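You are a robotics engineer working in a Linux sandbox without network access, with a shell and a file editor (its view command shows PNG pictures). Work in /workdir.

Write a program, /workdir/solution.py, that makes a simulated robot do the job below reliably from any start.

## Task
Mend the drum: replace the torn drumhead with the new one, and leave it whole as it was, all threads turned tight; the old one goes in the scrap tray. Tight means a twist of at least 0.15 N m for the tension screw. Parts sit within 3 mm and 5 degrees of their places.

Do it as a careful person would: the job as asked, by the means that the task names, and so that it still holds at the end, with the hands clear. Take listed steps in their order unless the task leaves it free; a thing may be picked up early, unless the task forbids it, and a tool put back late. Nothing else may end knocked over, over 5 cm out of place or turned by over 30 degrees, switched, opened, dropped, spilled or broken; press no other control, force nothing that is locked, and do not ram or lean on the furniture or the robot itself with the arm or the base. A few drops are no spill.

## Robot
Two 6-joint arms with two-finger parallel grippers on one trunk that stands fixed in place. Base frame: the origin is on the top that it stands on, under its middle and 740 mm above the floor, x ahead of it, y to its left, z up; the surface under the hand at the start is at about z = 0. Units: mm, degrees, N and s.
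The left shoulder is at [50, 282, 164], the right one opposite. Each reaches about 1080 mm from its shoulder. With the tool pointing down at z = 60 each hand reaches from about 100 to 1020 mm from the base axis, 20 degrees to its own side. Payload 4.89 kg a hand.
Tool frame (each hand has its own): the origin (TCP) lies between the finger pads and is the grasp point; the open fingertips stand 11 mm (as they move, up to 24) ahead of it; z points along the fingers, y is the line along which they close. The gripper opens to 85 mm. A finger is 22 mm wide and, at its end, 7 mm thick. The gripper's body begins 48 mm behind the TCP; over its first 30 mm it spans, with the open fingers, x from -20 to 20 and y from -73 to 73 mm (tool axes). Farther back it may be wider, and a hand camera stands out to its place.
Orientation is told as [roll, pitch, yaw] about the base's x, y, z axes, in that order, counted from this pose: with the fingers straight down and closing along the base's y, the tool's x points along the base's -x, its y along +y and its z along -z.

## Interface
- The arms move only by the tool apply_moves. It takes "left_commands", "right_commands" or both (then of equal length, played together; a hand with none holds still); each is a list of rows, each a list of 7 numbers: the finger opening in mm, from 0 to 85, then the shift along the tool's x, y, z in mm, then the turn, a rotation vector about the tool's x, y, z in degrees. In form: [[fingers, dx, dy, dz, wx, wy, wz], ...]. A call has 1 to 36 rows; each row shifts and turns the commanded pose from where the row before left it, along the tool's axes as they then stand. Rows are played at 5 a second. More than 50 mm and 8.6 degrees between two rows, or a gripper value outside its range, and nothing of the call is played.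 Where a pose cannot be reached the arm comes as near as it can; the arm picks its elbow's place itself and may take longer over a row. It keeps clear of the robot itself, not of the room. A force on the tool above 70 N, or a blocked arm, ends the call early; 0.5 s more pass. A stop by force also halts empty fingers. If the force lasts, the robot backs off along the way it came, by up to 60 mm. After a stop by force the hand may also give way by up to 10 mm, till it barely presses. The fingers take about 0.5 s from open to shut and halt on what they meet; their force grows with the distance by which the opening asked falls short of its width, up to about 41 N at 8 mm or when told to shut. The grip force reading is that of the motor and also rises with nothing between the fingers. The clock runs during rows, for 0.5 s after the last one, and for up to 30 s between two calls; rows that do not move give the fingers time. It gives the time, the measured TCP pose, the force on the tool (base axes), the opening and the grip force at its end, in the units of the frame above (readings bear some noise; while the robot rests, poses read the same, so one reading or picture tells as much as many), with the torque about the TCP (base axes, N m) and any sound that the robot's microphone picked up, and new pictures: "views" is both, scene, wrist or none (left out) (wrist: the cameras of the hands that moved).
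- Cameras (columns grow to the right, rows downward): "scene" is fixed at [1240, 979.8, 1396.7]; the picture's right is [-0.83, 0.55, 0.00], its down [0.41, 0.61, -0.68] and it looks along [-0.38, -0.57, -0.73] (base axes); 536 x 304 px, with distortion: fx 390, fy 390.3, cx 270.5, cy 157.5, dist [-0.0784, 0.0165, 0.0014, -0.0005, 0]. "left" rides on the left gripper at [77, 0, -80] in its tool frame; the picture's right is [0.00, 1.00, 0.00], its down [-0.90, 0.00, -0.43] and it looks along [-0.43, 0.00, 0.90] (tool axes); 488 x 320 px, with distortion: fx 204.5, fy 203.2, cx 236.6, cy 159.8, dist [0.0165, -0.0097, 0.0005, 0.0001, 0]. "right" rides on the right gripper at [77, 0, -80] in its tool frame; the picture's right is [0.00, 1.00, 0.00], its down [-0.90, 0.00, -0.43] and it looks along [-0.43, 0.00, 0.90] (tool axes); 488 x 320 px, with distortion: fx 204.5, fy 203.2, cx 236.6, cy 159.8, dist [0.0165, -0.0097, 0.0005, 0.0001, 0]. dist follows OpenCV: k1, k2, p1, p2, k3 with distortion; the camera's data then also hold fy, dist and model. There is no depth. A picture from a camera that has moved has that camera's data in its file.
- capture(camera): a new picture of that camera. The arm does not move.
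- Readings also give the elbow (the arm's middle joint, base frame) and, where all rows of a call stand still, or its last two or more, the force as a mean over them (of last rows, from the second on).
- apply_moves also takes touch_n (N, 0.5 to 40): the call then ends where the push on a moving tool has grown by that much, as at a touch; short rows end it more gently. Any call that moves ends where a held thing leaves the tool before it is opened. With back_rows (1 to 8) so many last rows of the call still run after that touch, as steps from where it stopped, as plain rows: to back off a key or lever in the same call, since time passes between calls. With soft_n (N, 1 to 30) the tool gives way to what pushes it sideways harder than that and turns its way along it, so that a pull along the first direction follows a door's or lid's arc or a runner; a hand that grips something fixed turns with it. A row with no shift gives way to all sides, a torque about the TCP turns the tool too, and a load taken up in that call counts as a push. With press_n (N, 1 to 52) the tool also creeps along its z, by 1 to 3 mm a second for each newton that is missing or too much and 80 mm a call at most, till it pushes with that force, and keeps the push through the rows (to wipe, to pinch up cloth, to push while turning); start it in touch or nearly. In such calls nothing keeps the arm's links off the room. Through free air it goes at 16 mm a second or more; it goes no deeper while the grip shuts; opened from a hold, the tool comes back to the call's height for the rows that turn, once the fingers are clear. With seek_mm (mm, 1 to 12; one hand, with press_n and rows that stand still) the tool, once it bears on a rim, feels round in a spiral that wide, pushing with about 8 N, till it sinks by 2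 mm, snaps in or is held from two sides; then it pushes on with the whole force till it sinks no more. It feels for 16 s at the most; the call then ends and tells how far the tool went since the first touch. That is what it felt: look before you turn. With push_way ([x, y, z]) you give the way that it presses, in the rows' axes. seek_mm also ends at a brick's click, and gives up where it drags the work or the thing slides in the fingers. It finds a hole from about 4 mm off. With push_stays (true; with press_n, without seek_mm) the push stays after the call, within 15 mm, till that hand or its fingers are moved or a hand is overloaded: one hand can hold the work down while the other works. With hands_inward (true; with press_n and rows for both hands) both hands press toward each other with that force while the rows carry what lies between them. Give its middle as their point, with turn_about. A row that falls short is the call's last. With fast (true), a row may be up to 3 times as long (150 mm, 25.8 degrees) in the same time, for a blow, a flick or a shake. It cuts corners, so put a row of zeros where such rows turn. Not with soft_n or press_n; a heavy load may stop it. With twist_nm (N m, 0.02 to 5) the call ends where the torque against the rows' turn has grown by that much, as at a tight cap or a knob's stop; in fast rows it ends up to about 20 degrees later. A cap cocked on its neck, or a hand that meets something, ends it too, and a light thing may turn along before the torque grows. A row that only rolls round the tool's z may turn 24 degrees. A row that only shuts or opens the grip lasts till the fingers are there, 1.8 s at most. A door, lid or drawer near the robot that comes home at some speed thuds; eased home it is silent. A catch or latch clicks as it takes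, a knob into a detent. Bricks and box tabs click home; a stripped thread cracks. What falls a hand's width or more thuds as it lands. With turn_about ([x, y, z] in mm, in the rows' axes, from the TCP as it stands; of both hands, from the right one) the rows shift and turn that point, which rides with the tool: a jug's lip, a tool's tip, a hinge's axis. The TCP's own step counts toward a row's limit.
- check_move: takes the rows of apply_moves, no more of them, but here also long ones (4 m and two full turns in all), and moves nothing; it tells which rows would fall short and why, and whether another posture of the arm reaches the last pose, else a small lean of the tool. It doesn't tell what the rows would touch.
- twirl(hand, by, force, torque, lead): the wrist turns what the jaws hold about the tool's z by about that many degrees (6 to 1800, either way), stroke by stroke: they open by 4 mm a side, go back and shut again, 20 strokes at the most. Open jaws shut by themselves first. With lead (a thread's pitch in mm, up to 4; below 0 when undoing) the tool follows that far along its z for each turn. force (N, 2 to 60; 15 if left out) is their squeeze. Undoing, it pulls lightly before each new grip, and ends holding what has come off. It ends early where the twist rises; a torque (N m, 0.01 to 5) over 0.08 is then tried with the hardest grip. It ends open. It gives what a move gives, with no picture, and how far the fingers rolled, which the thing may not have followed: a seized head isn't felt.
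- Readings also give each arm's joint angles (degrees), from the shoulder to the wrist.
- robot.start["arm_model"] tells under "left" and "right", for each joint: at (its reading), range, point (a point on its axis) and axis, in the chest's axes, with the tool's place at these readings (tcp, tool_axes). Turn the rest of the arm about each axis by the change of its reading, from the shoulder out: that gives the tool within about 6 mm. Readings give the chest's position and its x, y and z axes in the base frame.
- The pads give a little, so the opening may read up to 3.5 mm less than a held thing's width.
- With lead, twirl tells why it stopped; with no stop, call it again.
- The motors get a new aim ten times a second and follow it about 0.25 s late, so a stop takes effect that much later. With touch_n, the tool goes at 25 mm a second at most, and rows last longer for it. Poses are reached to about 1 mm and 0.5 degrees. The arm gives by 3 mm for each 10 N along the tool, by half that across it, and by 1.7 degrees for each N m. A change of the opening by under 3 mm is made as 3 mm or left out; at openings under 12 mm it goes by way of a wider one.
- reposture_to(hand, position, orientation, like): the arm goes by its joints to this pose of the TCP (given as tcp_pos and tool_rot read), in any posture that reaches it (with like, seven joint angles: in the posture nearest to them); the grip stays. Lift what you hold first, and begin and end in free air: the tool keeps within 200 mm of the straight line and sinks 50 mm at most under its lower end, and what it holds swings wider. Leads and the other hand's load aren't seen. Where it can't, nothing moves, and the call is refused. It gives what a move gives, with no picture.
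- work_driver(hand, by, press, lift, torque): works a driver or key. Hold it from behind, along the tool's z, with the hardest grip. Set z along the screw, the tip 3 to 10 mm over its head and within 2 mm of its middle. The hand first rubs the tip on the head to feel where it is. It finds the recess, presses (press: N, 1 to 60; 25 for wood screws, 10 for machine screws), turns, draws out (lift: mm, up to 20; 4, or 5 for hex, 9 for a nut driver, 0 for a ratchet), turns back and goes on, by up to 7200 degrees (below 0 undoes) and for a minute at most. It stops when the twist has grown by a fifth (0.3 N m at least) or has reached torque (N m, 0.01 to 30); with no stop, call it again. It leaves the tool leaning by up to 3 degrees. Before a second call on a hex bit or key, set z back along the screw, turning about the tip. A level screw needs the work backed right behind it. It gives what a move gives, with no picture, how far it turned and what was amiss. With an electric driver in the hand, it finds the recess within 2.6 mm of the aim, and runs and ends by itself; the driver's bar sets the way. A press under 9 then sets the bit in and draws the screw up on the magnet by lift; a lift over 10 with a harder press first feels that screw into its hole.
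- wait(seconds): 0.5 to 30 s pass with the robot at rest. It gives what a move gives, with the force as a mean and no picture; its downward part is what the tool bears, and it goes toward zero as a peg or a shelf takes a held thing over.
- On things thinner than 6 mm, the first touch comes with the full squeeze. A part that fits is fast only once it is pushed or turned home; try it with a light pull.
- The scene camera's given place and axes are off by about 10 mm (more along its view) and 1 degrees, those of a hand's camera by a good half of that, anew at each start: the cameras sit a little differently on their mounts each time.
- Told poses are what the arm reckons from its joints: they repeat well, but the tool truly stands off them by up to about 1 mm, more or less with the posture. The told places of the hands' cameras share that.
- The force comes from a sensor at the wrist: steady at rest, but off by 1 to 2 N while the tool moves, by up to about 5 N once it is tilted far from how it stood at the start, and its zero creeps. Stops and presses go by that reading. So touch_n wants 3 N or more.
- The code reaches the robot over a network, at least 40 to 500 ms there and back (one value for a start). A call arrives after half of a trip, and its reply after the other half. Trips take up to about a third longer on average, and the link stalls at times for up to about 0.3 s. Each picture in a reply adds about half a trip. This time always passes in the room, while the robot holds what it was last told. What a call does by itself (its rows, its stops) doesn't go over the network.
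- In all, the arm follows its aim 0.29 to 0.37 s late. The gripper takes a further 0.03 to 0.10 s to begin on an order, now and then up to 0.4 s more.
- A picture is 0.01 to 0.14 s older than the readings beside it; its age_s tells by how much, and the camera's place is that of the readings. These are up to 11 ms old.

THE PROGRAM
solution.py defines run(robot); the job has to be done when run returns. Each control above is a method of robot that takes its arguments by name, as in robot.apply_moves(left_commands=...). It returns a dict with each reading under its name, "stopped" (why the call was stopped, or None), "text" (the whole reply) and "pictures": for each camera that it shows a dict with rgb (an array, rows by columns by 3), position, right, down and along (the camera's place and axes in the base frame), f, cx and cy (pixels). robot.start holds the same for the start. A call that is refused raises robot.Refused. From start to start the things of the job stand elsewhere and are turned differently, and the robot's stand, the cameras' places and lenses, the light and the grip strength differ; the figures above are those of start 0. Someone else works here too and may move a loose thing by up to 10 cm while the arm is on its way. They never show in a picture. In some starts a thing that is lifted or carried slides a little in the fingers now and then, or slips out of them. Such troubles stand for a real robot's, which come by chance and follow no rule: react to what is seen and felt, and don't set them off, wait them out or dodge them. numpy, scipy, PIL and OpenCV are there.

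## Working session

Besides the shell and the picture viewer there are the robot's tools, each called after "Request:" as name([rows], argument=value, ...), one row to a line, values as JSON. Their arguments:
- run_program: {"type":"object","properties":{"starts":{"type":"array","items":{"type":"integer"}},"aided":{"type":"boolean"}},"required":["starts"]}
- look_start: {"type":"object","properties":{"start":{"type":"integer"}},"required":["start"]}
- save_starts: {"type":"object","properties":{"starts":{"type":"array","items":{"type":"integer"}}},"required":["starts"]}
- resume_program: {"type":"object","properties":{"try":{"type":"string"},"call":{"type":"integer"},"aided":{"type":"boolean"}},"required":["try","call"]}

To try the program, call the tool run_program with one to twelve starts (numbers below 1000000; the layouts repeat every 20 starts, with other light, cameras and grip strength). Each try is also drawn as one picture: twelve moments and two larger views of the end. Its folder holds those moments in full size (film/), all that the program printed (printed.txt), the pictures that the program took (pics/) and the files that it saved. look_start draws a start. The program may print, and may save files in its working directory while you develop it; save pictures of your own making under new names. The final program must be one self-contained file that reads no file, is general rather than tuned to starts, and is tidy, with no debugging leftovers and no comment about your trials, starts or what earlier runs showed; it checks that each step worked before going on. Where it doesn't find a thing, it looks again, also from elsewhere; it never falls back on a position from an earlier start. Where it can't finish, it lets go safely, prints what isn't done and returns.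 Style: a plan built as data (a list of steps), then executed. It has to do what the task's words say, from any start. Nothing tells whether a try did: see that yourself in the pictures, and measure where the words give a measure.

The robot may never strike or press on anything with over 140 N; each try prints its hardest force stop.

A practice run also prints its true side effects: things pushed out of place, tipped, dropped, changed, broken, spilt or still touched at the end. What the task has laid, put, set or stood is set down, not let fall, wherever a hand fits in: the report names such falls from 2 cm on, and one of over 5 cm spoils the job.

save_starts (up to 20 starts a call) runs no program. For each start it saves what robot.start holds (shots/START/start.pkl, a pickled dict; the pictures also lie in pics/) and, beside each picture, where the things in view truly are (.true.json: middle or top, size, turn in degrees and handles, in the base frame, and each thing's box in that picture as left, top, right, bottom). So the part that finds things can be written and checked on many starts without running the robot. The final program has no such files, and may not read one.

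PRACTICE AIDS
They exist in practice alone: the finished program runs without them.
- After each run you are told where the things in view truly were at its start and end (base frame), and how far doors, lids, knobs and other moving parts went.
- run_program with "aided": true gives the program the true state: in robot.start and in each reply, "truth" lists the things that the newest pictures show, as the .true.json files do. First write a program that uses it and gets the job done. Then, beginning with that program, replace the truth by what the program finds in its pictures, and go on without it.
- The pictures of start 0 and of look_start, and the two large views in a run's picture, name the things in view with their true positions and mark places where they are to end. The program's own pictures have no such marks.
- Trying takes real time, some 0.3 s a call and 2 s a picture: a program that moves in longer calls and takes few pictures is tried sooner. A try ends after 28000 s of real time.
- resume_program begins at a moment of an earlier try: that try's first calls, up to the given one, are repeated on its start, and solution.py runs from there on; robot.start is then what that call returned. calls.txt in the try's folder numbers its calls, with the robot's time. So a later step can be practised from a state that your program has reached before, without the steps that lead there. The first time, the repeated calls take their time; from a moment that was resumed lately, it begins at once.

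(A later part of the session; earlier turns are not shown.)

```bash
cd /workdir && sed -n 1,520p src/f_job.py
```

```text
# ---------------------------------------------------------------- the job

SCREW_GRIP, SCREW_HANG = 141.5, 9.0
SCREW_OPENING, WIDE_OPENING = 38.0, 64.0
HOOP_GRIP, HOOP_OPENING = 12.2, 25.0
STROKE, PITCH = 320.0, 1.0
TIGHT = 0.25
GENTLY = 1.5
HEAD_IN_HAND = np.array([0.0, 0.0, SCREW_HANG + 7])
LYING_SLOPE, STOOD_UP_LEAN = 11.0, 36.0

# A way to take a lying screw: how far from the middle of its head, how far short of its axis, and how wide it
# is there; the hand's yaw from the screw's direction, its roll about the screw, and its slant.
Pick = collections.namedtuple("Pick", "along short width turn roll slant")
STANDING_UP, PLAIN_PICK, TOPPLING = (Pick(0, 0, 25, 180, 0, slant) for slant in (45, 0, -25))
PICK_KINDS = (
    ((0, 0, 25), (0,), (0, 20, -20)), ((0, 0, 28), (25, -25), (0,)),
    ((0, 10, 17), (90,), (0,)), ((0, 10, 25), (60, 120), (0,)),
    ((20, 0, 11), (0,), (0, 18, -18)), ((37, 0, 5), (0,), (0, 10, -10)), ((50, 0, 5), (0,), (0,)),
)
PICKS = {
    LYING_SCREW: [Pick(*where, turn + flip, roll, slant) for where, turns, rolls in PICK_KINDS
                  for turn, flip, roll, slant in itertools.product(turns, (180, 0), rolls, (0, 20, 40, -20))],
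    UPENDED_SCREW: [Pick(0, 0, 25, turn, 0, slant) for slant in (45, 0) for turn in range(0, 360, 30)],
    STANDING_SCREW: [Pick(0, 0, 25, turn, 0, 0) for turn in range(0, 360, 30)],
}

# A way to hold the hoop: where on it, the hand's yaw from there, and its slant.
Hold = collections.namedtuple("Hold", "angle turn slant")
PLAIN_HOLDS = [Hold(angle, turn, 0) for angle in (45, 135, 225, 315) for turn in (90, -90)]
ALL_HOLDS = [Hold(angle + more, turn, slant) for angle, turn, _ in PLAIN_HOLDS
             for more in (0, -20, 20) for slant in (0, -22, 22, -45, 45)]


def hanging_tip(lean):
    """Where the tip of a screw is, in the tool's axes, that hangs in the fingers at an angle."""
    return HEAD_IN_HAND + turned([0, lean, 0]) @ [0, 0, SCREW_LENGTH - 7]


def lean_of(tip):
    lean = np.degrees(np.arctan2(tip[0], tip[2] - HEAD_IN_HAND[2]))
    return lean if abs(lean) > 4 else 0.0


def tip_pose(tip, point, yaw):
    """The pose in which the held screw stands upright with its tip at a point."""
    return holding_pose(tip, point, yaw, -lean_of(tip))


def picking_pose(arm, head, way, pick):
    """The pose in which a hand takes a screw that lies with its head at a point and its tip in a direction."""
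    point, yaw = head + pick.along * (heading(way) - np.tan(np.radians(LYING_SLOPE)) * UP), way + pick.turn
    rot = turned(pick.roll * heading(way)) @ axes(pose(point, yaw)) @ turned([0, pick.slant, 0])
    return arm.fit(pose_from(point - rot @ (HEAD_IN_HAND + pick.short * UP), rot, yaw))


class Job(Bench):
    """The steps of the job and how far it has come.

    Each part is at a named place, in a "hand", or "astray": out of the hand and not yet seen again.
    """

    def __init__(self, robot):
        super().__init__(robot)
        self.screws = dict.fromkeys(range(4), "drum")
        self.tops = dict.fromkeys(range(4), SCREW_TOP)
        self.hole_of = {}
        self.hoop, self.old_head, self.new_head = "drum", "drum", "stand"
        self.holder, self.hold, self.tip, self.patch = None, None, None, None
        self.drum_stood, self.hoop_offset, self.ears_over_lugs = None, np.zeros(3), True
        self.failed_picks = []

    # ------------------------------------------------------------ seeing the things as they are now

    def shape(self, name):
        if name == "drum":
            if self.hoop == "drum":
                shape = HOOP_RINGS.put([0, 0, 0], HOOP_ON_DRUM)
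                for k, lug in enumerate(LUGS):
                    shape += SCREW.put(lug, self.tops[k]) if self.screws[k] == "drum" else EAR.put(lug, HOOP_ON_DRUM)
            elif "drum" in (self.old_head, self.new_head):
                shape = HEAD.put([0, 0, 0], RIM_ON_DRUM) + LUG_TOPS
            else:
                shape = SHELL + LUG_TOPS
            return (shape + DOT.put([0, 0, 0], RIM_ON_DRUM) if self.new_head == "drum" else shape).repeating(90)
        if name == "stand":
            free = self.free_holes()
            return PLATE + several(TUBE, HOLES[free], TUBE_TOP) + several(SCREW, np.delete(HOLES, free, 0), PARKED_TOP)
        return {"new head": (HEAD + DOT).put([0, 0, 0], RIM_ON_STAND), "tray": TRAY, "hoop": HOOP}[name]

    def scene(self):
        """The edges of all that is known to stand on the table."""
        shapes = [self.shape(name).put(self.places[name]) for name in ("drum", "stand", "tray")]
        shapes.append((self.shape("new head") if self.new_head == "stand" else POST).put(self.places["new head"]))
        shapes.append(wall(75, 0, 100).put(self.places["drum"]))
        if self.old_head == "tray":
            shapes.append(HEAD.put(self.places["old head"], RIM_IN_TRAY))
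        if self.hoop == "table":
            shapes.append(HOOP.put(self.places["hoop"]))
        return sum(shapes, Shape())

    def measure(self, arm, name, yaw=None):
        return self.find(arm, name, self.shape(name), yaw)

    def notice_shifts(self, views):
        """Correct the places of things that pictures clearly show elsewhere."""
        for name in ("drum", "stand", "tray") + ("new head",) * (self.new_head == "stand"):
            shape, place = self.shape(name), self.places[name]
            fit = max((search(view, shape, place, 60) for view in views), key=merit)
            if merit(match(views, shape, fit[2])) > max(AGREES[name], merit(match(views, shape, place)) + 0.2):
                self.places[name] = fit[2]

    def locate(self, name, shapes, usual):
        """Find a large round thing that may lie at any height and askew, or else level at its usual (place, lift).

        Gives which of some shapes it has, and how that lies: (place, lift, tilt).
        """
        leaflet, lookalikes = [ROUND_LEAFLET.put(self.places["leaflet"]).points], Shape()
        for offset in [np.zeros(3)] * 2 + [190 * heading(angle) for angle in range(0, 360, 60)]:
            near = np.clip(at(self.places[name] + offset, 40), (260, -480, 0), (640, 480, 40))
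            views = self.look_around(near, 370)
            self.notice_shifts(views)
            scene = self.scene()
            views = [view.behind(scene) for view in views]
            place, lift, tilt = refine(views, shapes[0], *usual)
            if len(lookalikes.points) or merit(match(views, shapes[0], place, lift)) < 0.48:
                blind = [view.without(scene + lookalikes, leaflet) for view in views]
                agreement, (place, lift, tilt) = best_lie(blind, BAND, lying_guesses(blind, LARGE_RINGS, near))
                if agreement < 0.4:
                    continue
            views = [view.behind(scene) for view in self.look_around(at(place, lift), 230)]
            starts = itertools.product([place], lift + np.array([0, -7, -14, 7]), (tilt, LEVEL))
            agreement, shape, lie = max((which_lies(views, shapes, start) for start in starts), key=BY_SCORE)
            if agreement > AGREES[name] - 0.05:
                self.places[name] = lie[0]
                return shape, lie
            lookalikes += Shape(BAND.points, BAND.tangents).put(*lie)
        raise Trouble(f"the {name} was not found")

    def survey(self):
        """Find everything from above, and learn how the hands' cameras sit on their mounts."""
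        names = ("drum", "new head", "stand", "tray")
        views = {arm: [] for arm in self.arms}
        fits = {name: (0.0, 0.0, None) for name in names}
        for count, (x, y) in enumerate(((370, 240), (540, 220), (480, 340), (640, 160))):
            viewpoints = {arm: pose([x, -arm.side * y, 420], 0) for arm in self.arms}
            self.together(viewpoints, grips=dict.fromkeys(self.arms, 85))
            for arm in self.arms:
                view = self.view(arm)
                views[arm].append(view)
                for name in names:
                    fit = search(view, self.shape(name), at(viewpoints[arm], 0), 260)
                    fits[name] = max(fits[name], fit, key=merit)
            if count and all(merit(fits[name]) > AGREES[name] for name in names):
                break
        else:
            raise Trouble("not found: " + ", ".join(name for name in names if merit(fits[name]) <= AGREES[name]))
        self.places.update({name: fit[2] for name, fit in fits.items()})
        self.places["leaflet"] = np.mean([find_leaflet(views[arm][:1]) for arm in self.arms], axis=0)
        for arm in (self.right, self.left):
            self.tune_camera(arm, views[arm])
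        self.places["leaflet"] = find_leaflet([views[arm][0] for arm in self.arms])
        for name in names:
            found = [search(view, self.shape(name), self.places[name], 60) for arm in self.arms for view in views[arm]]
            self.places[name] = max(found, key=merit)[2]

    def tune_camera(self, arm, views):
        top = at(self.places["drum"], SCREW_TOP)
        for turn, height in ((-135, 290), (-45, 230), (45, 290), (135, 230)):
            views.append(self.look(arm, top, height, arm.mid_yaw(top) + turn))
        marks, starts = [], {}
        for name, parts in MARKS.items():
            for v, view in enumerate(views):
                fit = search(view, self.shape(name), self.places[name], 25)
                if merit(fit) > AGREES[name] - 0.1:
                    starts.update({(v, len(marks) + m): spot(fit[2], part[2]) for m, part in enumerate(parts)})
            marks += [part[:2] for part in parts]
        mount = self.mounts[arm]
        if calibrate(views, marks, starts) > 0.3 or np.abs(mount / [30, 30, 30, 3, 3, 3]).max() > 1:
            mount[:] = 0
            raise Trouble(f"the pictures of the {arm.name} camera do not agree")

    # ------------------------------------------------------------ moving the drum

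    def room_at_screws(self, drum):
        return min(max(self.upright_room(arm, spot(drum, lug), SCREW_GRIP) for arm in self.arms) for lug in LUGS)

    def draw_drum_near(self):
        """Where a screw is out of easy reach, slide the drum to the nearest free place from which it is not."""
        drum = self.places["drum"]
        if self.room_at_screws(drum) > 12:
            return
        before = {name: gap - 1 for name, gap in gaps_on_table(drum, self.places).items() if name != "drum"}
        wishes = ((135, 22), (115, 22), (115, 10))
        for (wide, room), distance, angle in itertools.product(wishes, range(20, 200, 10), range(0, 360, 15)):
            goal = drum + distance * heading(angle)
            gaps = gaps_on_table(goal, self.places)
            if all(gaps[name] > min(gap, wide) for name, gap in before.items()) and self.room_at_screws(goal) > room:
                self.drum_stood = drum if self.drum_stood is None else self.drum_stood
                return self.slide_drum(goal)
        raise Trouble("there is no place from which all screws can be reached")

    def slide_drum_back(self):
        if self.drum_stood is not None:
            self.slide_drum(self.drum_stood)

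    def slide_drum(self, goal):
        arm, hold, _ = self.choose_hoop_hold((self.places["drum"], HOOP_ON_DRUM), (goal, HOOP_ON_DRUM))
        self.measure(arm, "drum")
        self.grip_hoop(arm, hold, self.places["drum"], HOOP_ON_DRUM)
        end = self.hoop_pose(arm, hold, goal, HOOP_ON_DRUM)
        arm.go(np.r_[end[:5], arm.aim[5] + wrap(end[5] - arm.aim[5])], step=8)
        arm.fingers(HOOP_OPENING)
        self.places["drum"] = goal
        self.measure(arm, "drum")
        if apart(self.places["drum"], goal) > 12:
            raise Trouble("the drum did not follow the hand")

    # ------------------------------------------------------------ handling a screw

    def lug(self, k):
        return spot(self.places["drum"], LUGS[k])

    def hole(self, j):
        return spot(self.places["stand"], HOLES[j])

    def free_holes(self):
        taken = [self.hole_of[k] for k, where in self.screws.items() if where == "stand"]
        return [j for j in range(4) if j not in taken]

    def choose_hand_and_hole(self, k):
        """The hand and the stand's hole for a screw, such that the screws still in the drum are served too."""
        waiting = [k] + [n for n, where in self.screws.items() if where == "drum" and n != k]
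        at_lug = {(arm, n): self.upright_room(arm, self.lug(n), SCREW_GRIP) for arm in self.arms for n in range(4)}
        at_hole = {(arm, j): self.upright_room(arm, self.hole(j), PARKED_TOP) for arm in self.arms for j in range(4)}

        def room(arm, n, j):
            return min(at_lug[arm, n], at_hole[arm, j], 30.0 if arm is self.left else 29.0)

        def rooms(holes):
            return sorted(max(room(arm, n, j) for arm in self.arms) for n, j in zip(waiting, holes))

        hole = max(itertools.permutations(self.free_holes(), len(waiting)), key=rooms)[0]
        return max(self.arms, key=lambda arm: room(arm, k, hole)), hole

    def hole_pose(self, arm, j, z, tip):
        """A screw's tip at a height over a hole: fingers closing along the row, the camera away from the drum."""
        towards_drum = bearing(self.places["drum"] - self.places["stand"])
        yaw = towards_drum + wrap(self.places["stand"][2] + 90 - towards_drum, 180)
        choices = [arm.fit(tip_pose(tip, at(self.hole(j), z), yaw + turn)) for turn in (0, 180)]
        return max(choices, key=lambda p: min(self.room(arm, p), 5.0))

    def measure_stand(self, arm, j):
        return self.measure(arm, "stand", self.hole_pose(arm, j, TUBE_TOP, hanging_tip(0))[5])

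    def grip_screw(self, arm):
        arm.grasp("screw", 21.5, 27.0)

    def over_screw(self, arm, k, way):
        """Bring the open fingers round a screw on the drum, ready to undo it (way 1) or do it up (way -1)."""
        view = self.measure(arm, "drum")
        point = screw_head(view, self.lug(k), self.tops[k], 8 if self.tops[k] >= LOOSE_TOP else 3)
        point = self.lug(k) if point is None else point
        start = pose(at(point, SCREW_GRIP), arm.mid_yaw(point) - way * STROKE / 2)
        self.approach(arm, start, SCREW_OPENING)
        return start

    def turn(self, arm, k, by, step=23.5, **options):
        """Turn a gripped screw, following its thread. False if it was stopped."""
        begin = arm.aim
        end = begin + [0, 0, by / 360 * PITCH, 0, 0, by]
        whole = self.play({arm: between(begin, end, 45.0, step)}, **options)
        self.tops[k] += (arm.aim[5] - begin[5]) / 360 * PITCH
        return whole

    def regrip(self, arm, start):
        """Let go of the screw and roll back for another stroke. Gives the force on the free hand."""
        arm.fingers(SCREW_OPENING)
        arm.go(np.r_[start[:5], arm.aim[5]])
        arm.roll(start[5])
        arm.settle(start, 1.2)
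        unloaded = arm.force
        self.grip_screw(arm)
        return unloaded

    def holds_fast(self, arm, unloaded):
        """Pull at the gripped screw until it follows or resists. If the thread holds it, go back down."""
        aim, height = arm.aim, arm.pose[2]
        for pull in np.arange(3.0, 9.0, 1.2):
            self.play({arm: [raised(aim, aim[2] + pull)] * 4})
            if (unloaded - arm.force)[2] > 2.2:
                arm.go(aim)
                return True
            if arm.pose[2] > height + 2.5:
                break
        return False

    def touch_down(self, arm, point, z):
        """Bring the held screw's tip over a point and lower it towards z. Gives how far short it stops."""
        above = tip_pose(self.tip, at(point, point_of(arm.aim, self.tip)[2]), arm.aim[5])
        arm.settle(above, 0.5)
        arm.go(tip_pose(self.tip, at(point, z - 3), above[5]), step=GENTLY, touch_n=3.5)
        return point_of(arm.pose, self.tip)[2] - z

    def feel_in(self, arm, hole, z, slack):
        """Lower the held screw through a hole until its tip is about at z. Gives how far off the hole was found."""
        for offset in ROUND_ABOUT:
            if self.touch_down(arm, hole + offset, z) < slack:
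                return offset
            arm.shift([0, 0, 4])
        self.tip = None
        raise Trouble("the screw does not find its hole")

    def find_tip(self, arm, expected=0.0):
        """Where the held screw's tip is in the tool's axes, if two pictures against the drumhead agree on it."""
        def fit(lean):
            guess = point_of(now, hanging_tip(lean))
            shape = TIP.put([0, 0, now[5]], 0, lean * heading(now[5] + 90)[:2])
            agreement, seen = pinpoint(view, shape, guess, guess[2])
            return agreement - 0.006 * abs(lean - expected), (at(seen, guess[2]) - now[:3]) @ axes(now)

        self.stow(self.other(arm))
        tips, middle = [], arm.mid_yaw(self.places["drum"])
        off = np.clip(arm.aim[5] - middle, -130, 130)
        for yaw in middle + off - np.copysign(np.arange(0, 120, 25), off):
            aside = (20 + 1.2 * expected) * heading(yaw)
            self.travel(arm, arm.fit(pose(at(self.places["drum"], TRAVEL_HEIGHT) + aside, yaw)))
            view, now = self.view(arm), arm.pose
            tip = max((fit(expected + more) for more in (0, -8, 8, -16, 16)), key=BY_SCORE)[1]
            agreement, tip = fit(lean_of(tip))
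            if agreement > 0.5:
                alike = [other for other in tips if np.linalg.norm(tip - other) < 1.3]
                if alike:
                    return np.mean([tip, *alike], axis=0)
                tips.append(tip)
        return None

    # ------------------------------------------------------------ taking screws out

    def take_out_screw(self, k):
        """Bring a screw to the stand from wherever it is."""
        moves = {"drum": self.unscrew, "hand": self.park_screw, "astray": self.look_for_screw}
        for _ in range(8):
            if self.screws[k] == "stand":
                return
            moves[self.screws[k]](k)
        raise Trouble("the screw does not stay in the stand")

    def unscrew(self, k):
        arm, self.hole_of[k] = self.choose_hand_and_hole(k)
        start = self.over_screw(arm, k, 1)
        unloaded = arm.force
        self.grip_screw(arm)
        for stroke in range(16):
            if self.tops[k] > LOOSE_TOP - 0.5 and not self.holds_fast(arm, unloaded):
                break
            if stroke:
                unloaded = self.regrip(arm, start)
            self.turn(arm, k, STROKE)
        else:
            raise Trouble("the screw does not come out")
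        self.holder, self.screws[k], self.tip = arm, "hand", hanging_tip(0)
        if not arm.shift([0, 0, 45], touch_n=GUARD):
            raise Trouble("the screw catches in the hoop")

    def park_screw(self, k):
        """Stand the held screw in its hole. One that hangs in an unknown way is laid down to be taken afresh."""
        arm, j = self.holder, self.hole_of[k]
        if self.tip is None:
            self.tip = self.find_tip(arm)
        if self.tip is None:
            return self.lay_screw_down(k, PLAIN_PICK)
        self.measure_stand(arm, j)
        self.approach(arm, self.hole_pose(arm, j, TUBE_TOP + 14, self.tip))
        self.feel_in(arm, self.hole(j), PARKED_TOP - SCREW_LENGTH, 26)
        arm.fingers(SCREW_OPENING)
        self.screws[k] = "astray"

    def seen_in_stand(self, arm, k):
        view = self.measure_stand(arm, self.hole_of[k])
        for j in self.free_holes():
            if screw_in_hole(view, self.hole(j), PARKED_TOP, TUBE, TUBE_TOP):
                self.screws[k], self.hole_of[k] = "stand", j
                return True
        return False

    def straighten_screw(self, arm, j):
        """Close the fingers loosely over a hole from two sides, so that a screw that sticks in it aslant drops in."""
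        over = self.hole_pose(arm, j, TUBE_TOP - 16, hanging_tip(0))
        across = max((arm.fit(over + [0, 0, 0, 0, 0, turn]) for turn in (90, -90)), key=lambda p: self.room(arm, p))
        for p in (across, over):
            if min(self.room(arm, p), room_for_hand(p, WIDE_OPENING, self.top_edges(PARKED_TOP))) > 0:
                self.approach(arm, p, WIDE_OPENING)
                arm.fingers(28)
                arm.fingers(WIDE_OPENING)

    def look_for_screw(self, k):
        """See whether a screw stands in the stand or in the drum; else find where it lies and pick it up."""
        arm, left_at = self.holder, at(self.holder.aim, 0)
        if self.seen_in_stand(arm, k):
            return
        if apart(left_at, self.hole(self.hole_of[k])) < 50:
            self.straighten_screw(arm, self.hole_of[k])
            if self.seen_in_stand(arm, k):
                return
        self.measure(arm, "drum")
        view = self.look(self.nearest_hand(self.lug(k)), at(self.lug(k), LOOSE_TOP), TRAVEL_HEIGHT)
        if screw_in_hole(view, self.lug(k), LOOSE_TOP, EAR, HOOP_ON_DRUM):
            self.screws[k], self.tops[k] = "drum", LOOSE_TOP
        else:
            self.pick_up_screw(k, *self.find_fallen_screw(left_at))

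    # ------------------------------------------------------------ a screw that has fallen over

    def screw_tops(self):
        """The tops of the screws that are known to be in the drum or in the stand."""
        tops = [at(self.lug(k), self.tops[k]) for k, where in self.screws.items() if where == "drum"]
        return tops + [at(self.hole(j), PARKED_TOP) for j in range(4) if j not in self.free_holes()]

    def stray_brass(self, views):
        """The points at which pictures show brass that is neither a known screw nor a drawing on the leaflet."""
        floors = [(self.places["drum"], 80, RIM_ON_DRUM + SKIN),
                  (self.places["new head"], 44 if self.new_head == "drum" else 80, RIM_ON_STAND + SKIN)]
        if self.old_head == "tray":
            floors.append((self.places["old head"], 80, RIM_IN_TRAY + SKIN))
        known = [ROUND_SCREW.points + top for top in self.screw_tops()]
        known += [ROUND_TUBE.points + self.hole(j) for j in range(4)]
        return brass_spots(views, floors, known + [ROUND_LEAFLET.put(self.places["leaflet"]).points])

    def find_fallen_screw(self, near):
        """The middle of a fallen screw's head, the direction of its tip, and its posture."""
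        middle = at(self.places["drum"] + self.places["stand"], 0) / 2
        around = [middle + [x, y, 0] for y in (0, 220, -220, 400, -400) for x in (-80, 90)]
        around += [spot(self.places["leaflet"], [x, y, 0]) for y in (290, -290) for x in (60, -20)]
        views, inspected, best = [], [], (0.0,)
        for count, point in enumerate([near, near, *around]):
            with contextlib.suppress(NoView):
                views.append(self.look(self.nearest_hand(point), point, 380, 180 * count + 90 * (count // 2)))
            spots = self.stray_brass(views)[:8] if len(views) > 1 else []
            for brass in sorted(spots, key=lambda brass: apart(brass, self.places["tray"]) < 50):
                if all(apart(brass, other) > 20 for other in inspected):
                    inspected.append(brass)
                    with contextlib.suppress(NoView):
                        best = max(best, self.inspect_screw(brass), key=BY_SCORE)
                    if best[0] > AGREES["fallen screw"] + 0.06:
                        return best[1:]
        if best[0] < AGREES["fallen screw"]:
            raise Trouble("the fallen screw was not found")
        return best[1:]

    def inspect_screw(self, near):
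        """Look from three open sides at what may be a fallen screw. Gives the agreement, and how it lies."""
        arm, height, scene = self.nearest_hand(near), max(TRAVEL_HEIGHT, near[2] + 150), self.scene()
        neighbour = min((self.places[name] for name in ("drum", "new head")), key=lambda place: apart(place, near))
        views = [self.look(arm, near, height, bearing(neighbour - near) + turn).behind(scene) for turn in (-80, 0, 80)]
        spots = [brass for brass in self.stray_brass(views) if apart(brass, near) < 30]
        fits = [fallen_screw(views, posture, brass) for posture in PICKS for brass in spots[:2]]
        known = self.screw_tops() + [self.hole(j) for j in range(4)]
        fits = [fit for fit in fits if all(apart(fit[1], point) > 6 for point in known)]
        return max(fits, key=BY_SCORE, default=(0.0,))

    def top_edges(self, above):
        """Points along the edges of all that stands on the table and is higher than that."""
        points = self.scene().points
        return points[points[:, 2] > above]

    def picking_room(self, arm, head, way, pick, edges):
        p = picking_pose(arm, head, way, pick)
        body = limbs(arm, p, pick.width + 12)
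        if body is None or self.room(arm, self.aloft(arm, p)) < 2 or room_by_leaflet(body, self.places) < 2:
            return -100.0
        return room_for_hand(p, pick.width + 12, edges[np.linalg.norm(edges - head, axis=1) < 220])

    def parkers(self, k):
        """The hands that can stand a screw in its hole after taking it lying."""
        tip = hanging_tip(STOOD_UP_LEAN)
        rooms = {arm: self.room(arm, self.hole_pose(arm, self.hole_of[k], TUBE_TOP, tip)) for arm in self.arms}
        return [arm for arm in self.arms if rooms[arm] >= min(5.0, max(rooms.values()))]

    def choose_pick(self, k, head, way, posture):
        """The hand and the pick for a fallen screw: one that can stand it up, or else the plainest that has room."""
        def worth(choice):
            arm, pick = choice
            effort = np.abs([pick.along, pick.short, wrap(pick.turn, 90), pick.roll, pick.slant]) @ [4, 10, 6, 10, 2]
            effort = effort if posture is LYING_SCREW else -4 * pick.slant
            failures = sum(apart(head, point) < 30 and pick[:4] == old[:4] for point, old in self.failed_picks)
            failures += sum(apart(head, point) < 30 and pick[:3] == old[:3] for point, old in self.failed_picks)
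            return min(self.picking_room(arm, head, way, pick, edges), 6.0) - effort / 100 - 2 * failures

        edges = self.top_edges(head[2] - 5)
        best = max(((arm, STANDING_UP) for arm in self.parkers(k)), key=worth)
        if posture is not LYING_SCREW or worth(best) < 1:
            best = max(itertools.product(self.arms, PICKS[posture]), key=worth)
        if worth(best) < -25:
            raise Trouble("no hand has room at the fallen screw")
        return best

    def pick_up_screw(self, k, head, way, posture):
        """Take a fallen screw. Unless the hand can then stand it up, it is laid down where there is more room."""
        if gaps_on_table(head, self.places)["tray"] < 80:
            self.measure(self.nearest_hand(head), "tray")
        arm, pick = self.choose_pick(k, head, way, posture)
        p = picking_pose(arm, head, way, pick)
        self.holder = arm
        self.failed_picks.append((head, pick))
        self.stow(self.other(arm))
        self.approach(arm, raised(p, p[2] + 14), pick.width + 12)
        if not arm.go(p if posture is STANDING_SCREW else raised(p, p[2] - 5), step=GENTLY, touch_n=4):
            arm.shift([0, 0, 1.5])
        arm.grasp("screw", pick.width / 4, 30.0)
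        self.screws[k], self.tip = "hand", None
        if not arm.shift([0, 0, 40], step=5, touch_n=GUARD):
            arm.shift(22 * heading(bearing(head - self.places["drum"])) - 2 * UP, step=3)
            if not arm.shift([0, 0, 40], step=5, touch_n=GUARD):
                raise Trouble("the screw is caught where it lies")
        self.failed_picks.pop()
        if posture is UPENDED_SCREW:
            pick = TOPPLING if pick.slant else pick
```

```bash
cd /workdir && sed -n 520,1041p src/f_job.py; cat src/dev.py
```

```text
            pick = TOPPLING if pick.slant else pick
        elif posture is STANDING_SCREW:
            self.tip = self.find_tip(arm)
        elif pick == STANDING_UP:
            self.tip = self.find_tip(arm, STOOD_UP_LEAN)
        if self.tip is None:
            self.lay_screw_down(k, pick)

    def lay_screw_down(self, k, pick):
        """Lower the held screw onto the bare table, turned so that it can be stood up from there."""
        def room(point, way):
            now = self.picking_room(arm, point, way, pick, edges)
            if now < 5:
                return now - 100
            return min(now, max(min(self.picking_room(parker, point, way + turn, STANDING_UP, edges)
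                                    for turn in (-15, 15)) for parker in parkers))

        arm, parkers, edges = self.holder, self.parkers(k), self.top_edges(0)
        points = [np.array([x, y, 12.5]) for x in np.arange(300, 630, 25) for y in np.arange(-480, 500, 25)]
        gaps = np.array([min(*gaps_on_table(point, self.places).values(), 80) for point in points])
        costs = np.array([apart(point, self.places["stand"]) for point in points]) - 10 * gaps
        best = (-100.0,)
        for index, way in itertools.product(np.argsort(costs)[:40], range(0, 360, 30)):
            best = max(best, (room(points[index], way), index, way))
            if best[0] > 12:
                break
        if best[0] < -95:
            raise Trouble("there is no free place for the screw")
        p = picking_pose(arm, points[best[1]], best[2], pick)
        self.approach(arm, raised(p, p[2] + SCREW_LENGTH))
        arm.go(raised(p, p[2] - 8), step=GENTLY, touch_n=4)
        arm.fingers(arm.opening + 14)
        self.screws[k] = "astray"

    # ------------------------------------------------------------ putting screws in

    def put_in_screw(self, k):
        """Take a screw from the stand and start it in its lug.

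        After a setback it first goes back to the stand, and a hoop that it may have pushed round is laid on afresh.
        """
        def room(arm):
            at_lug = self.upright_room(arm, self.lug(k), SCREW_GRIP)
            return min(at_lug, self.upright_room(arm, self.hole(j), PARKED_TOP), 30.0)

        self.take_out_screw(k)
        if not self.ears_over_lugs:
            self.put_hoop_back()
        j = self.hole_of[k]
        arm = max(self.arms, key=room)
        self.measure_stand(arm, j)
        self.holder, self.screws[k], self.tip = arm, "astray", None
        self.approach(arm, self.hole_pose(arm, j, PARKED_TOP - SCREW_LENGTH, hanging_tip(0)), SCREW_OPENING)
        self.grip_screw(arm)
        self.screws[k] = "hand"
        arm.shift([0, 0, 45], step=10)
        self.start_screw(arm, k)

    def find_shell(self, arm):
        """The place of the shell under the hoop: by its screws, or else by how the hoop was laid on it."""
        view = self.measure(arm, "drum")
        shell = self.places["drum"] + self.hoop_offset
        heads = [SCREW.put(LUGS[k], self.tops[k]) for k, where in self.screws.items() if where == "drum"]
        return refine([view], sum(heads, Shape(period=90)), shell)[0] if len(heads) > 1 else shell

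    def start_screw(self, arm, k):
        """Bring the held screw through its ear into its lug, and turn it in by one turn."""
        self.tip = self.find_tip(arm)
        if self.tip is None or lean_of(self.tip):
            raise Trouble("the screw hangs askew in the fingers")
        lug = spot(self.find_shell(arm), LUGS[k])
        yaw = arm.mid_yaw(lug) + STROKE / 2
        self.approach(arm, tip_pose(self.tip, at(self.lug(k), EAR_TOP + 14), yaw))
        unloaded = arm.rest()
        lug += self.feel_in(arm, self.lug(k), LUG_TOP + 14, 4) / 2
        through_ear, self.ears_over_lugs = arm.aim, "drum" in self.screws.values()
        if not any(self.try_thread(arm, lug + offset, yaw, unloaded) for offset in ROUND_ABOUT[:7]):
            arm.go(raised(arm.aim, through_ear[2]), through_ear, step=3)
            self.tip = None
            raise Trouble("the screw does not find its thread")
        self.screws[k], self.tops[k] = "drum", LOOSE_TOP
        unloaded = self.regrip(arm, pose(at(point_of(arm.pose, self.tip), SCREW_GRIP), yaw))
        self.turn(arm, k, -STROKE, twist_nm=0.1)
        if not self.holds_fast(arm, unloaded):
            self.screws[k], self.tip = "hand", None
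            raise Trouble("the screw has not taken the thread")
        self.ears_over_lugs = True
        arm.fingers(SCREW_OPENING)

    def try_thread(self, arm, point, yaw, unloaded):
        """Set the held screw down at a point, let the lug's mouth centre it, and turn it. True if it has caught."""
        clear = at(point_of(arm.aim, self.tip), LUG_TOP + 5)
        arm.go(tip_pose(self.tip, clear, arm.aim[5]), tip_pose(self.tip, clear, yaw))
        short = self.touch_down(arm, point, LOOSE_TOP - SCREW_LENGTH - 2)
        if short < -2:
            return False
        if short > 3:
            self.play({arm: [arm.aim] * 6}, press_n=4, soft_n=1)
            arm.trust_readings(1.0)
        arm.go(tip_pose(self.tip, point_of(arm.aim, self.tip), yaw - 60), press_n=4)
        arm.trust_readings(1.0)
        return self.holds_fast(arm, unloaded)

    def run_screw_down(self, k, step=23.5, twist=0.1):
        """Turn a screw in until it bears on the hoop. Gives the hand, and the pose at which its strokes begin."""
        arm = max(self.arms, key=lambda arm: min(self.upright_room(arm, self.lug(k), SCREW_GRIP), 30.0))
        start = self.over_screw(arm, k, -1)
        self.grip_screw(arm)
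        for _ in range(10):
            if not self.turn(arm, k, -STROKE, step, twist_nm=twist):
                arm.fingers(SCREW_OPENING)
                return arm, start
            self.regrip(arm, start)
        raise Trouble("the screw turns without going down")

    def tighten_screw(self, k):
        arm, start = self.run_screw_down(k, 12.0, 0.08)
        arm.roll(start[5])
        arm.rest()
        unloaded = arm.twist
        self.grip_screw(arm)
        for _ in range(40):
            self.turn(arm, k, -2.5 if arm.twist - unloaded > 0.06 else -4.0)
            if arm.twist - unloaded > TIGHT:
                return arm.fingers(SCREW_OPENING)
        raise Trouble("the screw does not get tight")

    # ------------------------------------------------------------ the hoop

    def hoop_pose(self, arm, hold, place, z, tilt=LEVEL):
        """The pose in which the fingers straddle the hoop's wall between two ears."""
        out, frame = place[2] + hold.angle, turned([*tilt, 0])
        tips = at(place, z) + frame @ (HOOP_WALL * heading(out) + HOOP_GRIP * UP)
        rot = frame @ axes(pose(tips, out + hold.turn)) @ turned([0, hold.slant, 0])
        return arm.fit(pose_from(tips - FINGERTIP * rot[:, 2], rot, out + hold.turn))

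    def hoop_room(self, arm, hold, *stations):
        """The room that a hand has for carrying the hoop from one station (place, height, tilt) to another."""
        poses, load = [self.hoop_pose(arm, hold, *station) for station in stations], hoop_load(hold)
        room = min(self.room(arm, q) for q in np.linspace(poses[0], self.aloft(arm, poses[0], load), 4))
        unladen = min(self.room(arm, self.aloft(arm, p)) for p in poses)
        if min(room, unladen) < 0:
            return min(room, unladen)
        start = self.drawn_clear(arm, poses[0], load)
        passed = [start] + [q for p in poses[1:] for q in np.linspace(p, self.aloft(arm, p, load), 4)]
        straight_up = min(self.room(arm, q, load) for q in np.linspace(poses[0], raised(poses[0], start[2]), 4))
        room = min(room, max(straight_up, 6.5), *(self.room(arm, q, load) for q in passed))
        return room if room < 0 or len(poses) == 1 or self.way(arm, start, poses[-1], load) else 0.0

    def choose_hoop_hold(self, *stations, holds=None):
        """The hand and the hold with most room for carrying the hoop, and that room."""
        holds = holds or itertools.product(self.arms, PLAIN_HOLDS)
        choices = [(arm, hold, min(self.hoop_room(arm, hold, *stations), 25.0)) for arm, hold in holds]
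        return max(choices, key=BY_ROOM)

    def holds_on_fallen_hoop(self, station):
        """The hands and holds that best take the hoop as it lies: clear of other things, and not leaning much."""
        def worth(choice):
            arm, hold = choice
            p = self.hoop_pose(arm, hold, *station)
            room = min(room_for_hand(p, HOOP_OPENING, edges[np.linalg.norm(edges - p[:3], axis=1) < 200]), 8.0)
            room = min(room, self.hoop_room(arm, hold, station)) if room > -5 else room
            return room - (np.hypot(*p[3:5]) + 0.5 * abs(hold.slant) + abs(wrap(hold.angle - 45, 90))) / 40

        edges = self.top_edges(0)
        ranked = [(worth(choice), choice) for choice in itertools.product(self.arms, ALL_HOLDS)]
        ranked.sort(key=BY_SCORE, reverse=True)
        if ranked[0][0] < -5:
            raise Trouble("no hand has room at the fallen hoop")
        return [choice for value, choice in ranked[:10] if value > ranked[0][0] - 1]

    def grip_hoop(self, arm, hold, *station):
        self.stow(self.other(arm))
        p = self.hoop_pose(arm, hold, *station)
        self.approach(arm, p - np.r_[25 * axes(p)[:, 2], 0, 0, 0], HOOP_OPENING)
        if not arm.go(p, touch_n=GUARD) and np.linalg.norm(arm.pose[:3] - p[:3]) > 4:
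            raise Trouble("the fingers met something at the hoop")
        arm.settle(arm.aim)
        arm.grasp("hoop", 1.5, 8.0)

    def clearing_shift(self, station):
        """How the hoop must be drawn aside so that it catches under no lug and no head's rim when it is lifted."""
        points, shift = LOOSE_HOOP.put(*station).points, np.zeros(3)
        eaves = [("drum", 108, RIM_ON_DRUM)] + [("new head", 93, RIM_ON_STAND)] * (self.new_head == "stand")
        for name, radius, height in eaves:
            below = points[points[:, 2] < height + 3, :2] - self.places[name][:2]
            overlap = radius - np.linalg.norm(below, axis=1).min(initial=radius)
            shift += overlap * heading(bearing(station[0] - self.places[name]))
        return shift

    def lift_hoop(self, arm, hold, *station):
        self.grip_hoop(arm, hold, *station)
        arm.load = hoop_load(hold)
        self.holder, self.hold, self.hoop = arm, hold, "hand"
        aside = arm.aim + np.r_[self.clearing_shift(station) + 5 * UP, 0, 0, 0]
        arm.go(aside, raised(aside, aside[2] + 25), step=5)
        arm.go(self.aloft(arm, arm.aim, arm.load), self.drawn_clear(arm, arm.aim, arm.load))

    def lower_hoop(self, arm, z):
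        """Lower the held hoop until it rests. Gives how much higher than z that is."""
        rest = self.hoop_pose(arm, self.hold, self.patch, z)[2]
        if arm.go(raised(arm.aim, min(arm.aim[2], rest + 24)), touch_n=GUARD):
            arm.go(raised(arm.aim, rest - 5), step=GENTLY, touch_n=GUARD)
        return arm.pose[2] - rest

    def free_patch(self, station, holds=None):
        """A patch of the table for the hoop that looks bare, with a hand and a hold that bring it there."""
        source, at_source = station[0], self.choose_hoop_hold(station, holds=holds)[2]
        points = [np.array([x, y, 0.0]) for x in np.arange(200, 640, 15) for y in np.arange(-600, 600, 15)]
        gaps = np.array([min(*gaps_on_table(point, self.places).values(), 130) for point in points])
        cramped = [max(0, *(290 - apart(point, arm.base) for arm in self.arms)) for point in points]
        costs = 0.2 * np.array(cramped) + 0.01 * np.array([apart(point, source) for point in points]) - gaps
        tried, seen = [], []
        for spacing, index in itertools.product((25, 5), np.argsort(costs)):
            point = points[index]
            if gaps[index] < 100 or any(apart(point, other) < spacing for other in tried):
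                continue
            tried.append(point)
            best = (None, None, -np.inf)
            for turn in (0, -45, 45, -90, 90) + (-135, 135, 180) * bool(holds):
                place = at(point, source[2] + turn)
                best = max(best, (*self.choose_hoop_hold(station, (place, 0.0), holds=holds), place), key=BY_ROOM)
                if best[2] > min(15, at_source - 1):
                    break
            arm, hold, room, place = best
            if room > min(6, at_source - 1):
                seen.append((clutter(self.look(arm, point, 260), point, 100), place, arm, hold))
            if len(seen) > 2 or seen and seen[-1][0] < 0.004:
                break
        if not seen:
            raise Trouble("there is no free place for the hoop")
        return min(seen, key=BY_SCORE)[1:]

    def lay_hoop_aside(self):
        """Bring the hoop to a free patch of the table from wherever it is."""
        moves = {"drum": self.take_hoop_off, "hand": self.set_hoop_down, "astray": self.look_for_hoop}
        for _ in range(6):
            if self.hoop == "table":
                return
            moves[self.hoop]()
        raise Trouble("the hoop does not stay on the table")

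    def take_hoop_off(self):
        self.patch, arm, hold = self.free_patch((self.places["drum"], HOOP_ON_DRUM))
        self.measure(arm, "drum")
        self.lift_hoop(arm, hold, self.places["drum"], HOOP_ON_DRUM)

    def set_hoop_down(self):
        arm = self.holder
        self.travel(arm, self.hoop_pose(arm, self.hold, self.patch, 0.0))
        self.lower_hoop(arm, 0.0)
        arm.fingers(HOOP_OPENING)
        self.hoop, self.places["hoop"] = "astray", self.patch
        self.measure(arm, "hoop")
        self.hoop = "table"

    def look_for_hoop(self):
        """Find the fallen hoop, and pick it up unless it lies flat and clear of everything."""
        shape, station = self.locate("hoop", (LOOSE_HOOP, UPTURNED_HOOP), (self.places["drum"], HOOP_ON_DRUM))
        if shape is UPTURNED_HOOP:
            raise Trouble("the hoop lies upside down")
        clear = min(gaps_on_table(station[0], self.places).values()) > 100
        if clear and station[1] < 5 and np.hypot(*station[2]) < 4 and self.way_back()[2] > 6:
            self.hoop = "table"
        else:
            self.patch, arm, hold = self.free_patch(station, self.holds_on_fallen_hoop(station))
            self.lift_hoop(arm, hold, *station)

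    def way_back(self):
        """The hand, the hold and the room for bringing the hoop back to the drum, and its place as held.

        The hoop goes back as it was, or turned by whole ears where there is no room for that.
        """
        best = (None, None, -np.inf)
        for turn in (0, 90, -90, 180):
            place = self.places["hoop"] + [0, 0, turn]
            way = self.choose_hoop_hold((place, 0.0), (self.places["drum"], HOOP_ON_DRUM))
            best = max(best, (*way, place), key=BY_ROOM)
            if best[2] > 7:
                break
        return best

    def check_hold(self, arm):
        """See from the ear under the camera how the hoop has turned in the fingers."""
< truncated lines 285-321 >
...UM) < 6:
                break
            arm.go(raised(arm.aim, above[2]))
        else:
            raise Trouble("the hoop does not go down over the head")
        arm.fingers(HOOP_OPENING)
        self.hoop, self.places["hoop"] = "astray", goal
        self.find(arm, "hoop", HOOP.put([0, 0, 0], HOOP_ON_DRUM) + DOT.put([0, 0, 0], RIM_ON_DRUM))
        if max(apart(spot(self.places["hoop"], lug), spot(shell, lug)) for lug in LUGS) > 3:
            raise Trouble("the hoop's ears are not over the lugs")
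        self.hoop, self.places["drum"], self.hoop_offset = "drum", self.places["hoop"], shell - self.places["hoop"]
        self.ears_over_lugs = True

    # ------------------------------------------------------------ the drumheads

    def forces(self):
        self.play({arm: [arm.aim] * 3 for arm in self.arms})
        return np.array([arm.force for arm in self.arms])

    def squeeze(self, unloaded, line):
        left, right = (self.forces() - unloaded) @ heading(line)
        return (left - right) / 2

    def carry(self, start, end, turn=0.0, step=25.0, **options):
        """Move both hands as one, so that the point between them goes from start to end."""
        count = int(np.ceil(max((np.linalg.norm(end - start) + np.radians(abs(turn)) * 110) / step, abs(turn) / 5, 1)))
        paths = {arm: [] for arm in self.arms}
        for share, arm in itertools.product(np.linspace(0, 1, count + 1)[1:], self.arms):
            rot = turned([0, 0, share * turn])
            point = start + share * (end - start) + rot @ (arm.aim[:3] - start)
            paths[arm].append(pose_from(point, rot @ axes(arm.aim), arm.aim[5] + share * turn))
        return self.play(paths, **options)

    def spread(self, line, by):
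        self.together({arm: arm.aim + np.r_[-arm.side * by * heading(line), 0, 0, 0] for arm in self.arms}, step=2.0)

    def lift_head(self, point, line, slants):
        """Take a drumhead's rim between the two hands and lift it."""
        poses = {arm: arm.fit(clasp_pose(arm, point, point[2], line, slants[arm], 8.0)) for arm in self.arms}
        self.stow(self.left)
        for arm in (self.right, self.left):
            self.travel(arm, poses[arm], CLASP_OPENING)
        if not self.together(poses, touch_n=GUARD):
            raise Trouble("a hand met something beside the drumhead")
        for arm in self.arms:
            arm.settle(poses[arm])
        unloaded = self.forces()
        self.spread(line, -9.5)
        for _ in range(8):
            if self.squeeze(unloaded, line) > 7:
                break
            self.spread(line, -1.0)
        else:
            raise Trouble("the drumhead is not between the hands")
        self.carry(point, at(point, CARRY_HEIGHT), step=8)
        if self.squeeze(unloaded, line) < 3:
            raise Trouble("the drumhead has left the hands")

    def release_head(self, line):
        self.spread(line, 8.0)
        self.together({arm: self.aloft(arm, arm.aim) for arm in self.arms}, step=20)
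        for arm in self.arms:
            arm.trust_readings(1.0)

    def scrap_old_head(self):
        self.measure(self.left, "tray")
        tray = self.places["tray"]
        if self.old_head == "drum":
            self.measure(self.right, "drum")
            source = at(self.places["drum"], RIM_ON_DRUM)
        else:
            source = at(*self.locate("old head", [HEAD], (tray, RIM_IN_TRAY))[1][:2])
        if apart(source, tray) > 20 or source[2] > TRAY_TOP:
            target = at(tray, RIM_IN_TRAY + 2)
            slants = list(itertools.product((0, 10, -10), (0, 10, -10), (0, -180)))
            first, last, slants = plan_clasp(self.arms, self.places, source, target, slants, tray[2] + 45)
            self.old_head, self.places["old head"] = "astray", at(source, 0)
            self.lift_head(source, first, slants)
            self.places["old head"] = at(tray, 0)
            self.carry(at(source, CARRY_HEIGHT), at(target, CARRY_HEIGHT), last - first)
            self.carry(at(target, CARRY_HEIGHT), target, touch_n=GUARD)
            self.release_head(last)
        self.find(self.left, "old head", HEAD.put([0, 0, 0], RIM_IN_TRAY))
        if apart(self.places["old head"], tray) > 20:
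            raise Trouble("the old head does not lie in the tray")
        self.old_head = "tray"

    def seat_new_head(self):
        if self.new_head == "stand":
            self.measure(self.right, "drum")
            self.measure(self.right, "new head")
            source = at(self.places["new head"], RIM_ON_STAND)
        else:
            source = at(*self.locate("loose head", [HEAD + DOT], (self.places["drum"], RIM_ON_DRUM))[1][:2])
        shell = self.places["drum"]
        target, above = at(shell, RIM_ON_DRUM), at(shell, RIM_ON_DRUM + 24)
        slants = list(itertools.product((0, 10, -10, 20, -20), (0, 10, -10), (-180,)))
        first, last, slants = plan_clasp(self.arms, self.places, source, target, slants)
        self.new_head, self.places["loose head"] = "astray", at(source, 0)
        self.lift_head(source, first, slants)
        self.places["loose head"] = at(shell, 0)
        self.carry(at(source, CARRY_HEIGHT), at(target, CARRY_HEIGHT), last - first)
        self.carry(at(target, CARRY_HEIGHT), above)
        for _ in range(3):
            agreement, _, seen = search(self.view(self.right), DOT, at(target, 0), 10, above[2])
            if agreement < 0.6 or apart(seen, target) < 0.7:
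                break
            self.carry(at(seen, above[2]), above)
        self.carry(above, at(target, RIM_ON_DRUM - 1), step=2)
        self.release_head(last)
        self.find(self.right, "loose head", (HEAD + DOT).put([0, 0, 0], RIM_ON_DRUM))
        if apart(self.places["loose head"], shell) > 3:
            raise Trouble("the new head is not centred on the shell")
        self.new_head = "drum"

    # ------------------------------------------------------------ setbacks and the end

    def clear_hands(self):
        for arm in self.arms:
            self.stow(arm)

    def recover(self):
        """After a setback, bring the hands up. They let go of all but a free part that comes along."""
        for arm in self.arms:
            arm.trust_readings(1.0)
            clear = raised(arm.aim, max(arm.aim[2], TRAVEL_HEIGHT - 30))
            carries = arm.holds and "hand" in (self.hoop, *self.screws.values())
            if not (carries and arm.go(clear, step=3, touch_n=4)):
                if arm.grip == 0:
                    arm.fingers(arm.opening + 14)
                arm.go(clear, step=20)
        if self.holder and not self.holder.holds:
            self.screws = {k: "astray" if where == "hand" else where for k, where in self.screws.items()}
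            if self.hoop == "hand":
                middle = point_of(self.holder.aim, hoop_load(self.hold).mean(axis=0))
                self.hoop, self.places["hoop"] = "astray", at(middle, self.patch[2])

    def give_up(self):
        """Set down whatever is still held, and bring the hands up."""
        self.recover()
        for arm in self.arms:
            if arm.holds:
                arm.go(raised(arm.aim, FINGERTIP + 2), step=3, touch_n=4)
                arm.fingers(arm.opening + 14)
        self.recover()


def hoop_load(hold):
    """Points round the held hoop, in the tool's axes."""
    points = np.array([0.0, np.sign(hold.turn) * HOOP_WALL, HOOP_GRIP - 10]) + 90 * heading(np.arange(0, 360, 20))
    return points @ turned([0, hold.slant, 0]) + FINGERTIP * UP


def clutter(view, point, radius):
    """The share of a round patch of the table in which a picture shows edges."""
    offsets = np.arange(-radius - 12, radius + 13, 3.0)
    flat, covered = view.from_above(point[0] + offsets, point[1] + offsets, 0)
    inside = covered & (np.hypot(*np.meshgrid(offsets, offsets)) < radius)
    grey = np.log(flat.mean(2) + 8)
    detail = np.abs(ndimage.gaussian_filter(grey, 1) - ndimage.gaussian_filter(grey, 3))
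    return (detail[inside] > 0.07).mean() if inside.mean() > 0.3 else 1.0


CROSSWISE = (0, 2, 1, 3)
PLAN = [
    ("find the things", Job.survey),
    ("bring the drum within reach", Job.draw_drum_near),
    *((f"take out screw {k + 1}", Job.take_out_screw, k) for k in CROSSWISE),
    ("lay the hoop aside", Job.lay_hoop_aside),
    ("put the torn head in the scrap tray", Job.scrap_old_head),
    ("seat the new head", Job.seat_new_head),
    ("put the hoop back", Job.put_hoop_back),
    *((f"put in screw {k + 1}", Job.put_in_screw, k) for k in CROSSWISE),
    *((f"run screw {k + 1} down", Job.run_screw_down, k) for k in CROSSWISE),
    *((f"tighten screw {k + 1}", Job.tighten_screw, k) for k in CROSSWISE),
    ("slide the drum back", Job.slide_drum_back),
    ("clear the hands", Job.clear_hands),
]
ATTEMPTS = 5


def attempt(job, name, action, *arguments):
    """Do one step, trying again after a setback. False if it could not be done."""
    for count in range(ATTEMPTS):
        try:
            if count:
                job.recover()
            action(job, *arguments)
            return True
        except (Trouble, job.robot.Refused) as trouble:
            print(f"{name}: {trouble}")
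    return False


def run(robot):
    job = Job(robot)
    for index, step in enumerate(PLAN):
        if not attempt(job, *step):
            attempt(job, "let go", Job.give_up)
            print("Not done:", "; ".join(name for name, *_ in PLAN[index:]))
            return
    print("The drum is mended.")

# ---- development hooks
import pickle, time, traceback
TRUTH={}
class Spy:
    def __init__(s,robot):
        s.r=robot; s.start=robot.start; s.Refused=robot.Refused; s.n=0; s.last=robot.start; s.note(robot.start); s.log=open('log.txt','w'); s.k=0
    def note(s,r):
        new={}
        for t in r.get('truth') or []:
            if 'centre' in t: new.setdefault(t['name'],[]).append(t)
        TRUTH.update(new)
    def say(s,*a): print(*a,file=s.log,flush=True)
    def apply_moves(s,**k):
        L=s.last=s.r.apply_moves(**k); s.n+=1
        ex=[l.replace('the force on the tool changed by as much as was asked','TOUCH').split('; the commanded')[0][:200] for l in L['text'].split('\n') if not l.startswith(('left_','right_','chest','time')) and 'joints allow' not in l and 'so far' not in l]
        for h in('left','right'):
            if h+'_commands' in k:
                s.say(f"#{s.n} t={L['time_s']} {h[0]}",L[h+'_tcp_pos'],L[h+'_tool_rot'],'F',L.get(h+'_mean force',L[h+'_contact_force']),'T',L[h+'_torque'],'o',L[h+'_opening'],L[h+'_grasp_force'],{a:b for a,b in k.items() if 'commands' not in a} or '',*[('!! ' if 'TOUCH' not in e and 'torque grew' not in e else '')+e for e in ex])
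        return L
    def capture(s,camera):
        r=s.r.capture(camera=camera); s.n+=1; s.note(r); s.pic=r
        return r
def r1(a): return np.round(np.asarray(a,float),1).tolist()
_view=Bench.view
def view(self,arm):
    v=_view(self,arm); S=self.robot; name=f'v{S.n:04d}{arm.name[0]}'
    state={k:getattr(self,k,None) for k in('screws','tops','tip','patch','hole_of','hoop','old_head','new_head','places')}
    pickle.dump(dict(pic=v.picture,truth=S.pic.get('truth'),mount=v.mount.copy(),state=state,aim=arm.aim,pose=arm.pose,step=getattr(S,'step','')),open(name+'.pkl','wb'))
    S.say(f'#{S.n} view',name,[(t['name'].split()[-1][-4:] if 'head' not in t['name'] else t['name'][:3],t['centre'],t['yaw'],t['tilt']) for t in S.pic.get('truth') or [] if 'centre' in t and 'leaf' not in t['name'] and t['name']!='drumhead stand'])
    return v
Bench.view=view
_search=search
def search(view,shape,near,reach,lift=0.0):
    f=_search(view,shape,near,reach,lift)
    if reach in(8,10,150): SPY.say('   fit',reach,round(f[0],2),round(f[1],2),r1(f[2]),'was',r1(near))
    return f
_pin=pinpoint
def pinpoint(view,shape,near,lift=0.0):
    f=_pin(view,shape,near,lift); SPY.say('   pin',len(shape.points),round(f[0],2),r1(f[1][:2]),'off',r1(f[1][:2]-near[:2])); return f
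_cal=calibrate
def calibrate(views,marks,starts):
    r=_cal(views,marks,starts); SPY.say('   calibrated',round(r,2),r1(views[0].mount),len(starts)); return r
_pc=plan_clasp
def plan_clasp(*a,**k):
    r=_pc(*a,**k); SPY.say('   clasp',r[0],r[1],list(r[2].values())); return r
_cp=Job.choose_pick
def cp(self,k,head,way,up):
    arm,p=_cp(self,k,head,way,up); SPY.say('   PICK',r1(head),round(way),posture(up),arm.name,tuple(p),'room',round(self.picking_room(arm,head,way,p,self.top_edges(head[2]-5)),1)); return arm,p
Job.choose_pick=cp
_is=Job.inspect_screw
def ins(self,brass):
    r=_is(self,brass); SPY.say('   INSPECT',r1(brass),'->',round(r[0],2),*([r1(r[1]),round(r[2]),posture(r[3])] if len(r)>1 else []),'TRUE',fallen(SPY.pic.get('truth'))); return r
Job.inspect_screw=ins
def posture(s): return {LYING_SCREW:'lying',UPENDED_SCREW:'upended',STANDING_SCREW:'standing'}[s]
def fallen(truth): return [(t['centre'],t['yaw'],t['tilt']) for t in truth or [] if 'screw' in t['name'] and 'stand' not in t['name'] and 'centre' in t and (t['tilt']>12 or min(abs(t['centre'][2]-z) for z in(41,94,99))>3)]
_ftip=Job.find_tip
def ftip(self,*a):
    t=_ftip(self,*a); SPY.say('   TIP',None if t is None else (r1(t),round(lean_of(t)))); return t
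Job.find_tip=ftip
_attempt=attempt
def attempt(job,name,action,*a):
    S=job.robot; S.step=name; S.say('== STEP',name,'call',S.n,{k:r1(v) for k,v in job.places.items()} if 'reach' in name else '')
    pickle.dump(dict(n=S.n,state={k:(getattr(v,'name',v) if k=='holder' else v) for k,v in job.__dict__.items() if k not in('robot','reply','left','right','arms','mounts','failed_picks','hold')},mounts=[job.mounts[x] for x in job.arms]),open('state_'+name.replace(' ','_')+'.pkl','wb'))
    def act(job,*a):
        try: action(job,*a)
        except Exception as e: S.say('!! TROUBLE',repr(e)); raise
    return _attempt(job,name,act,*a)
_run=run
def run(robot):
    global SPY
    SPY=Spy(robot); t0=time.process_time()
    try: _run(SPY)
    except Exception: traceback.print_exc(); SPY.say('!! CRASH',traceback.format_exc())
    print('time',SPY.last['time_s'],'calls',SPY.n,'cpu',round(time.process_time()-t0))
_locate=Job.locate
def centre_of(lie): return at(lie[0],lie[1])+turned([*lie[2],0])@[0,0,10.5]
def true_hoop(): return [(t['centre'],t['yaw'],t['tilt']) for t in TRUTH.get('drum hoop',[])]
def locate(self,name,shapes,scene):
    sh,lie=_locate(self,name,shapes,scene); SPY.say('   LOCATED',name,'upturned' if sh is UPTURNED_HOOP else '',r1(centre_of(lie)),'yaw',round(lie[0][2]),'tilt',r1(lie[2]),round(np.hypot(*lie[2])),'TRUE',true_hoop()); return sh,lie
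Job.locate=locate
_bl=best_lie
def best_lie(views,shape,starts):
    r=_bl(views,shape,starts); SPY.say('   lie',len(shape.points),round(r[0],2),r1(centre_of(r[1])),r1(r[1][2])); return r
_lh=Job.lift_hoop
def lh(self,arm,hold,*st):
    SPY.say('   HOLD',arm.name,tuple(hold),'pose',r1(self.hoop_pose(arm,hold,*st)),'patch',r1(self.patch),'aside',r1(self.clearing_shift(st))); return _lh(self,arm,hold,*st)
Job.lift_hoop=lh
```

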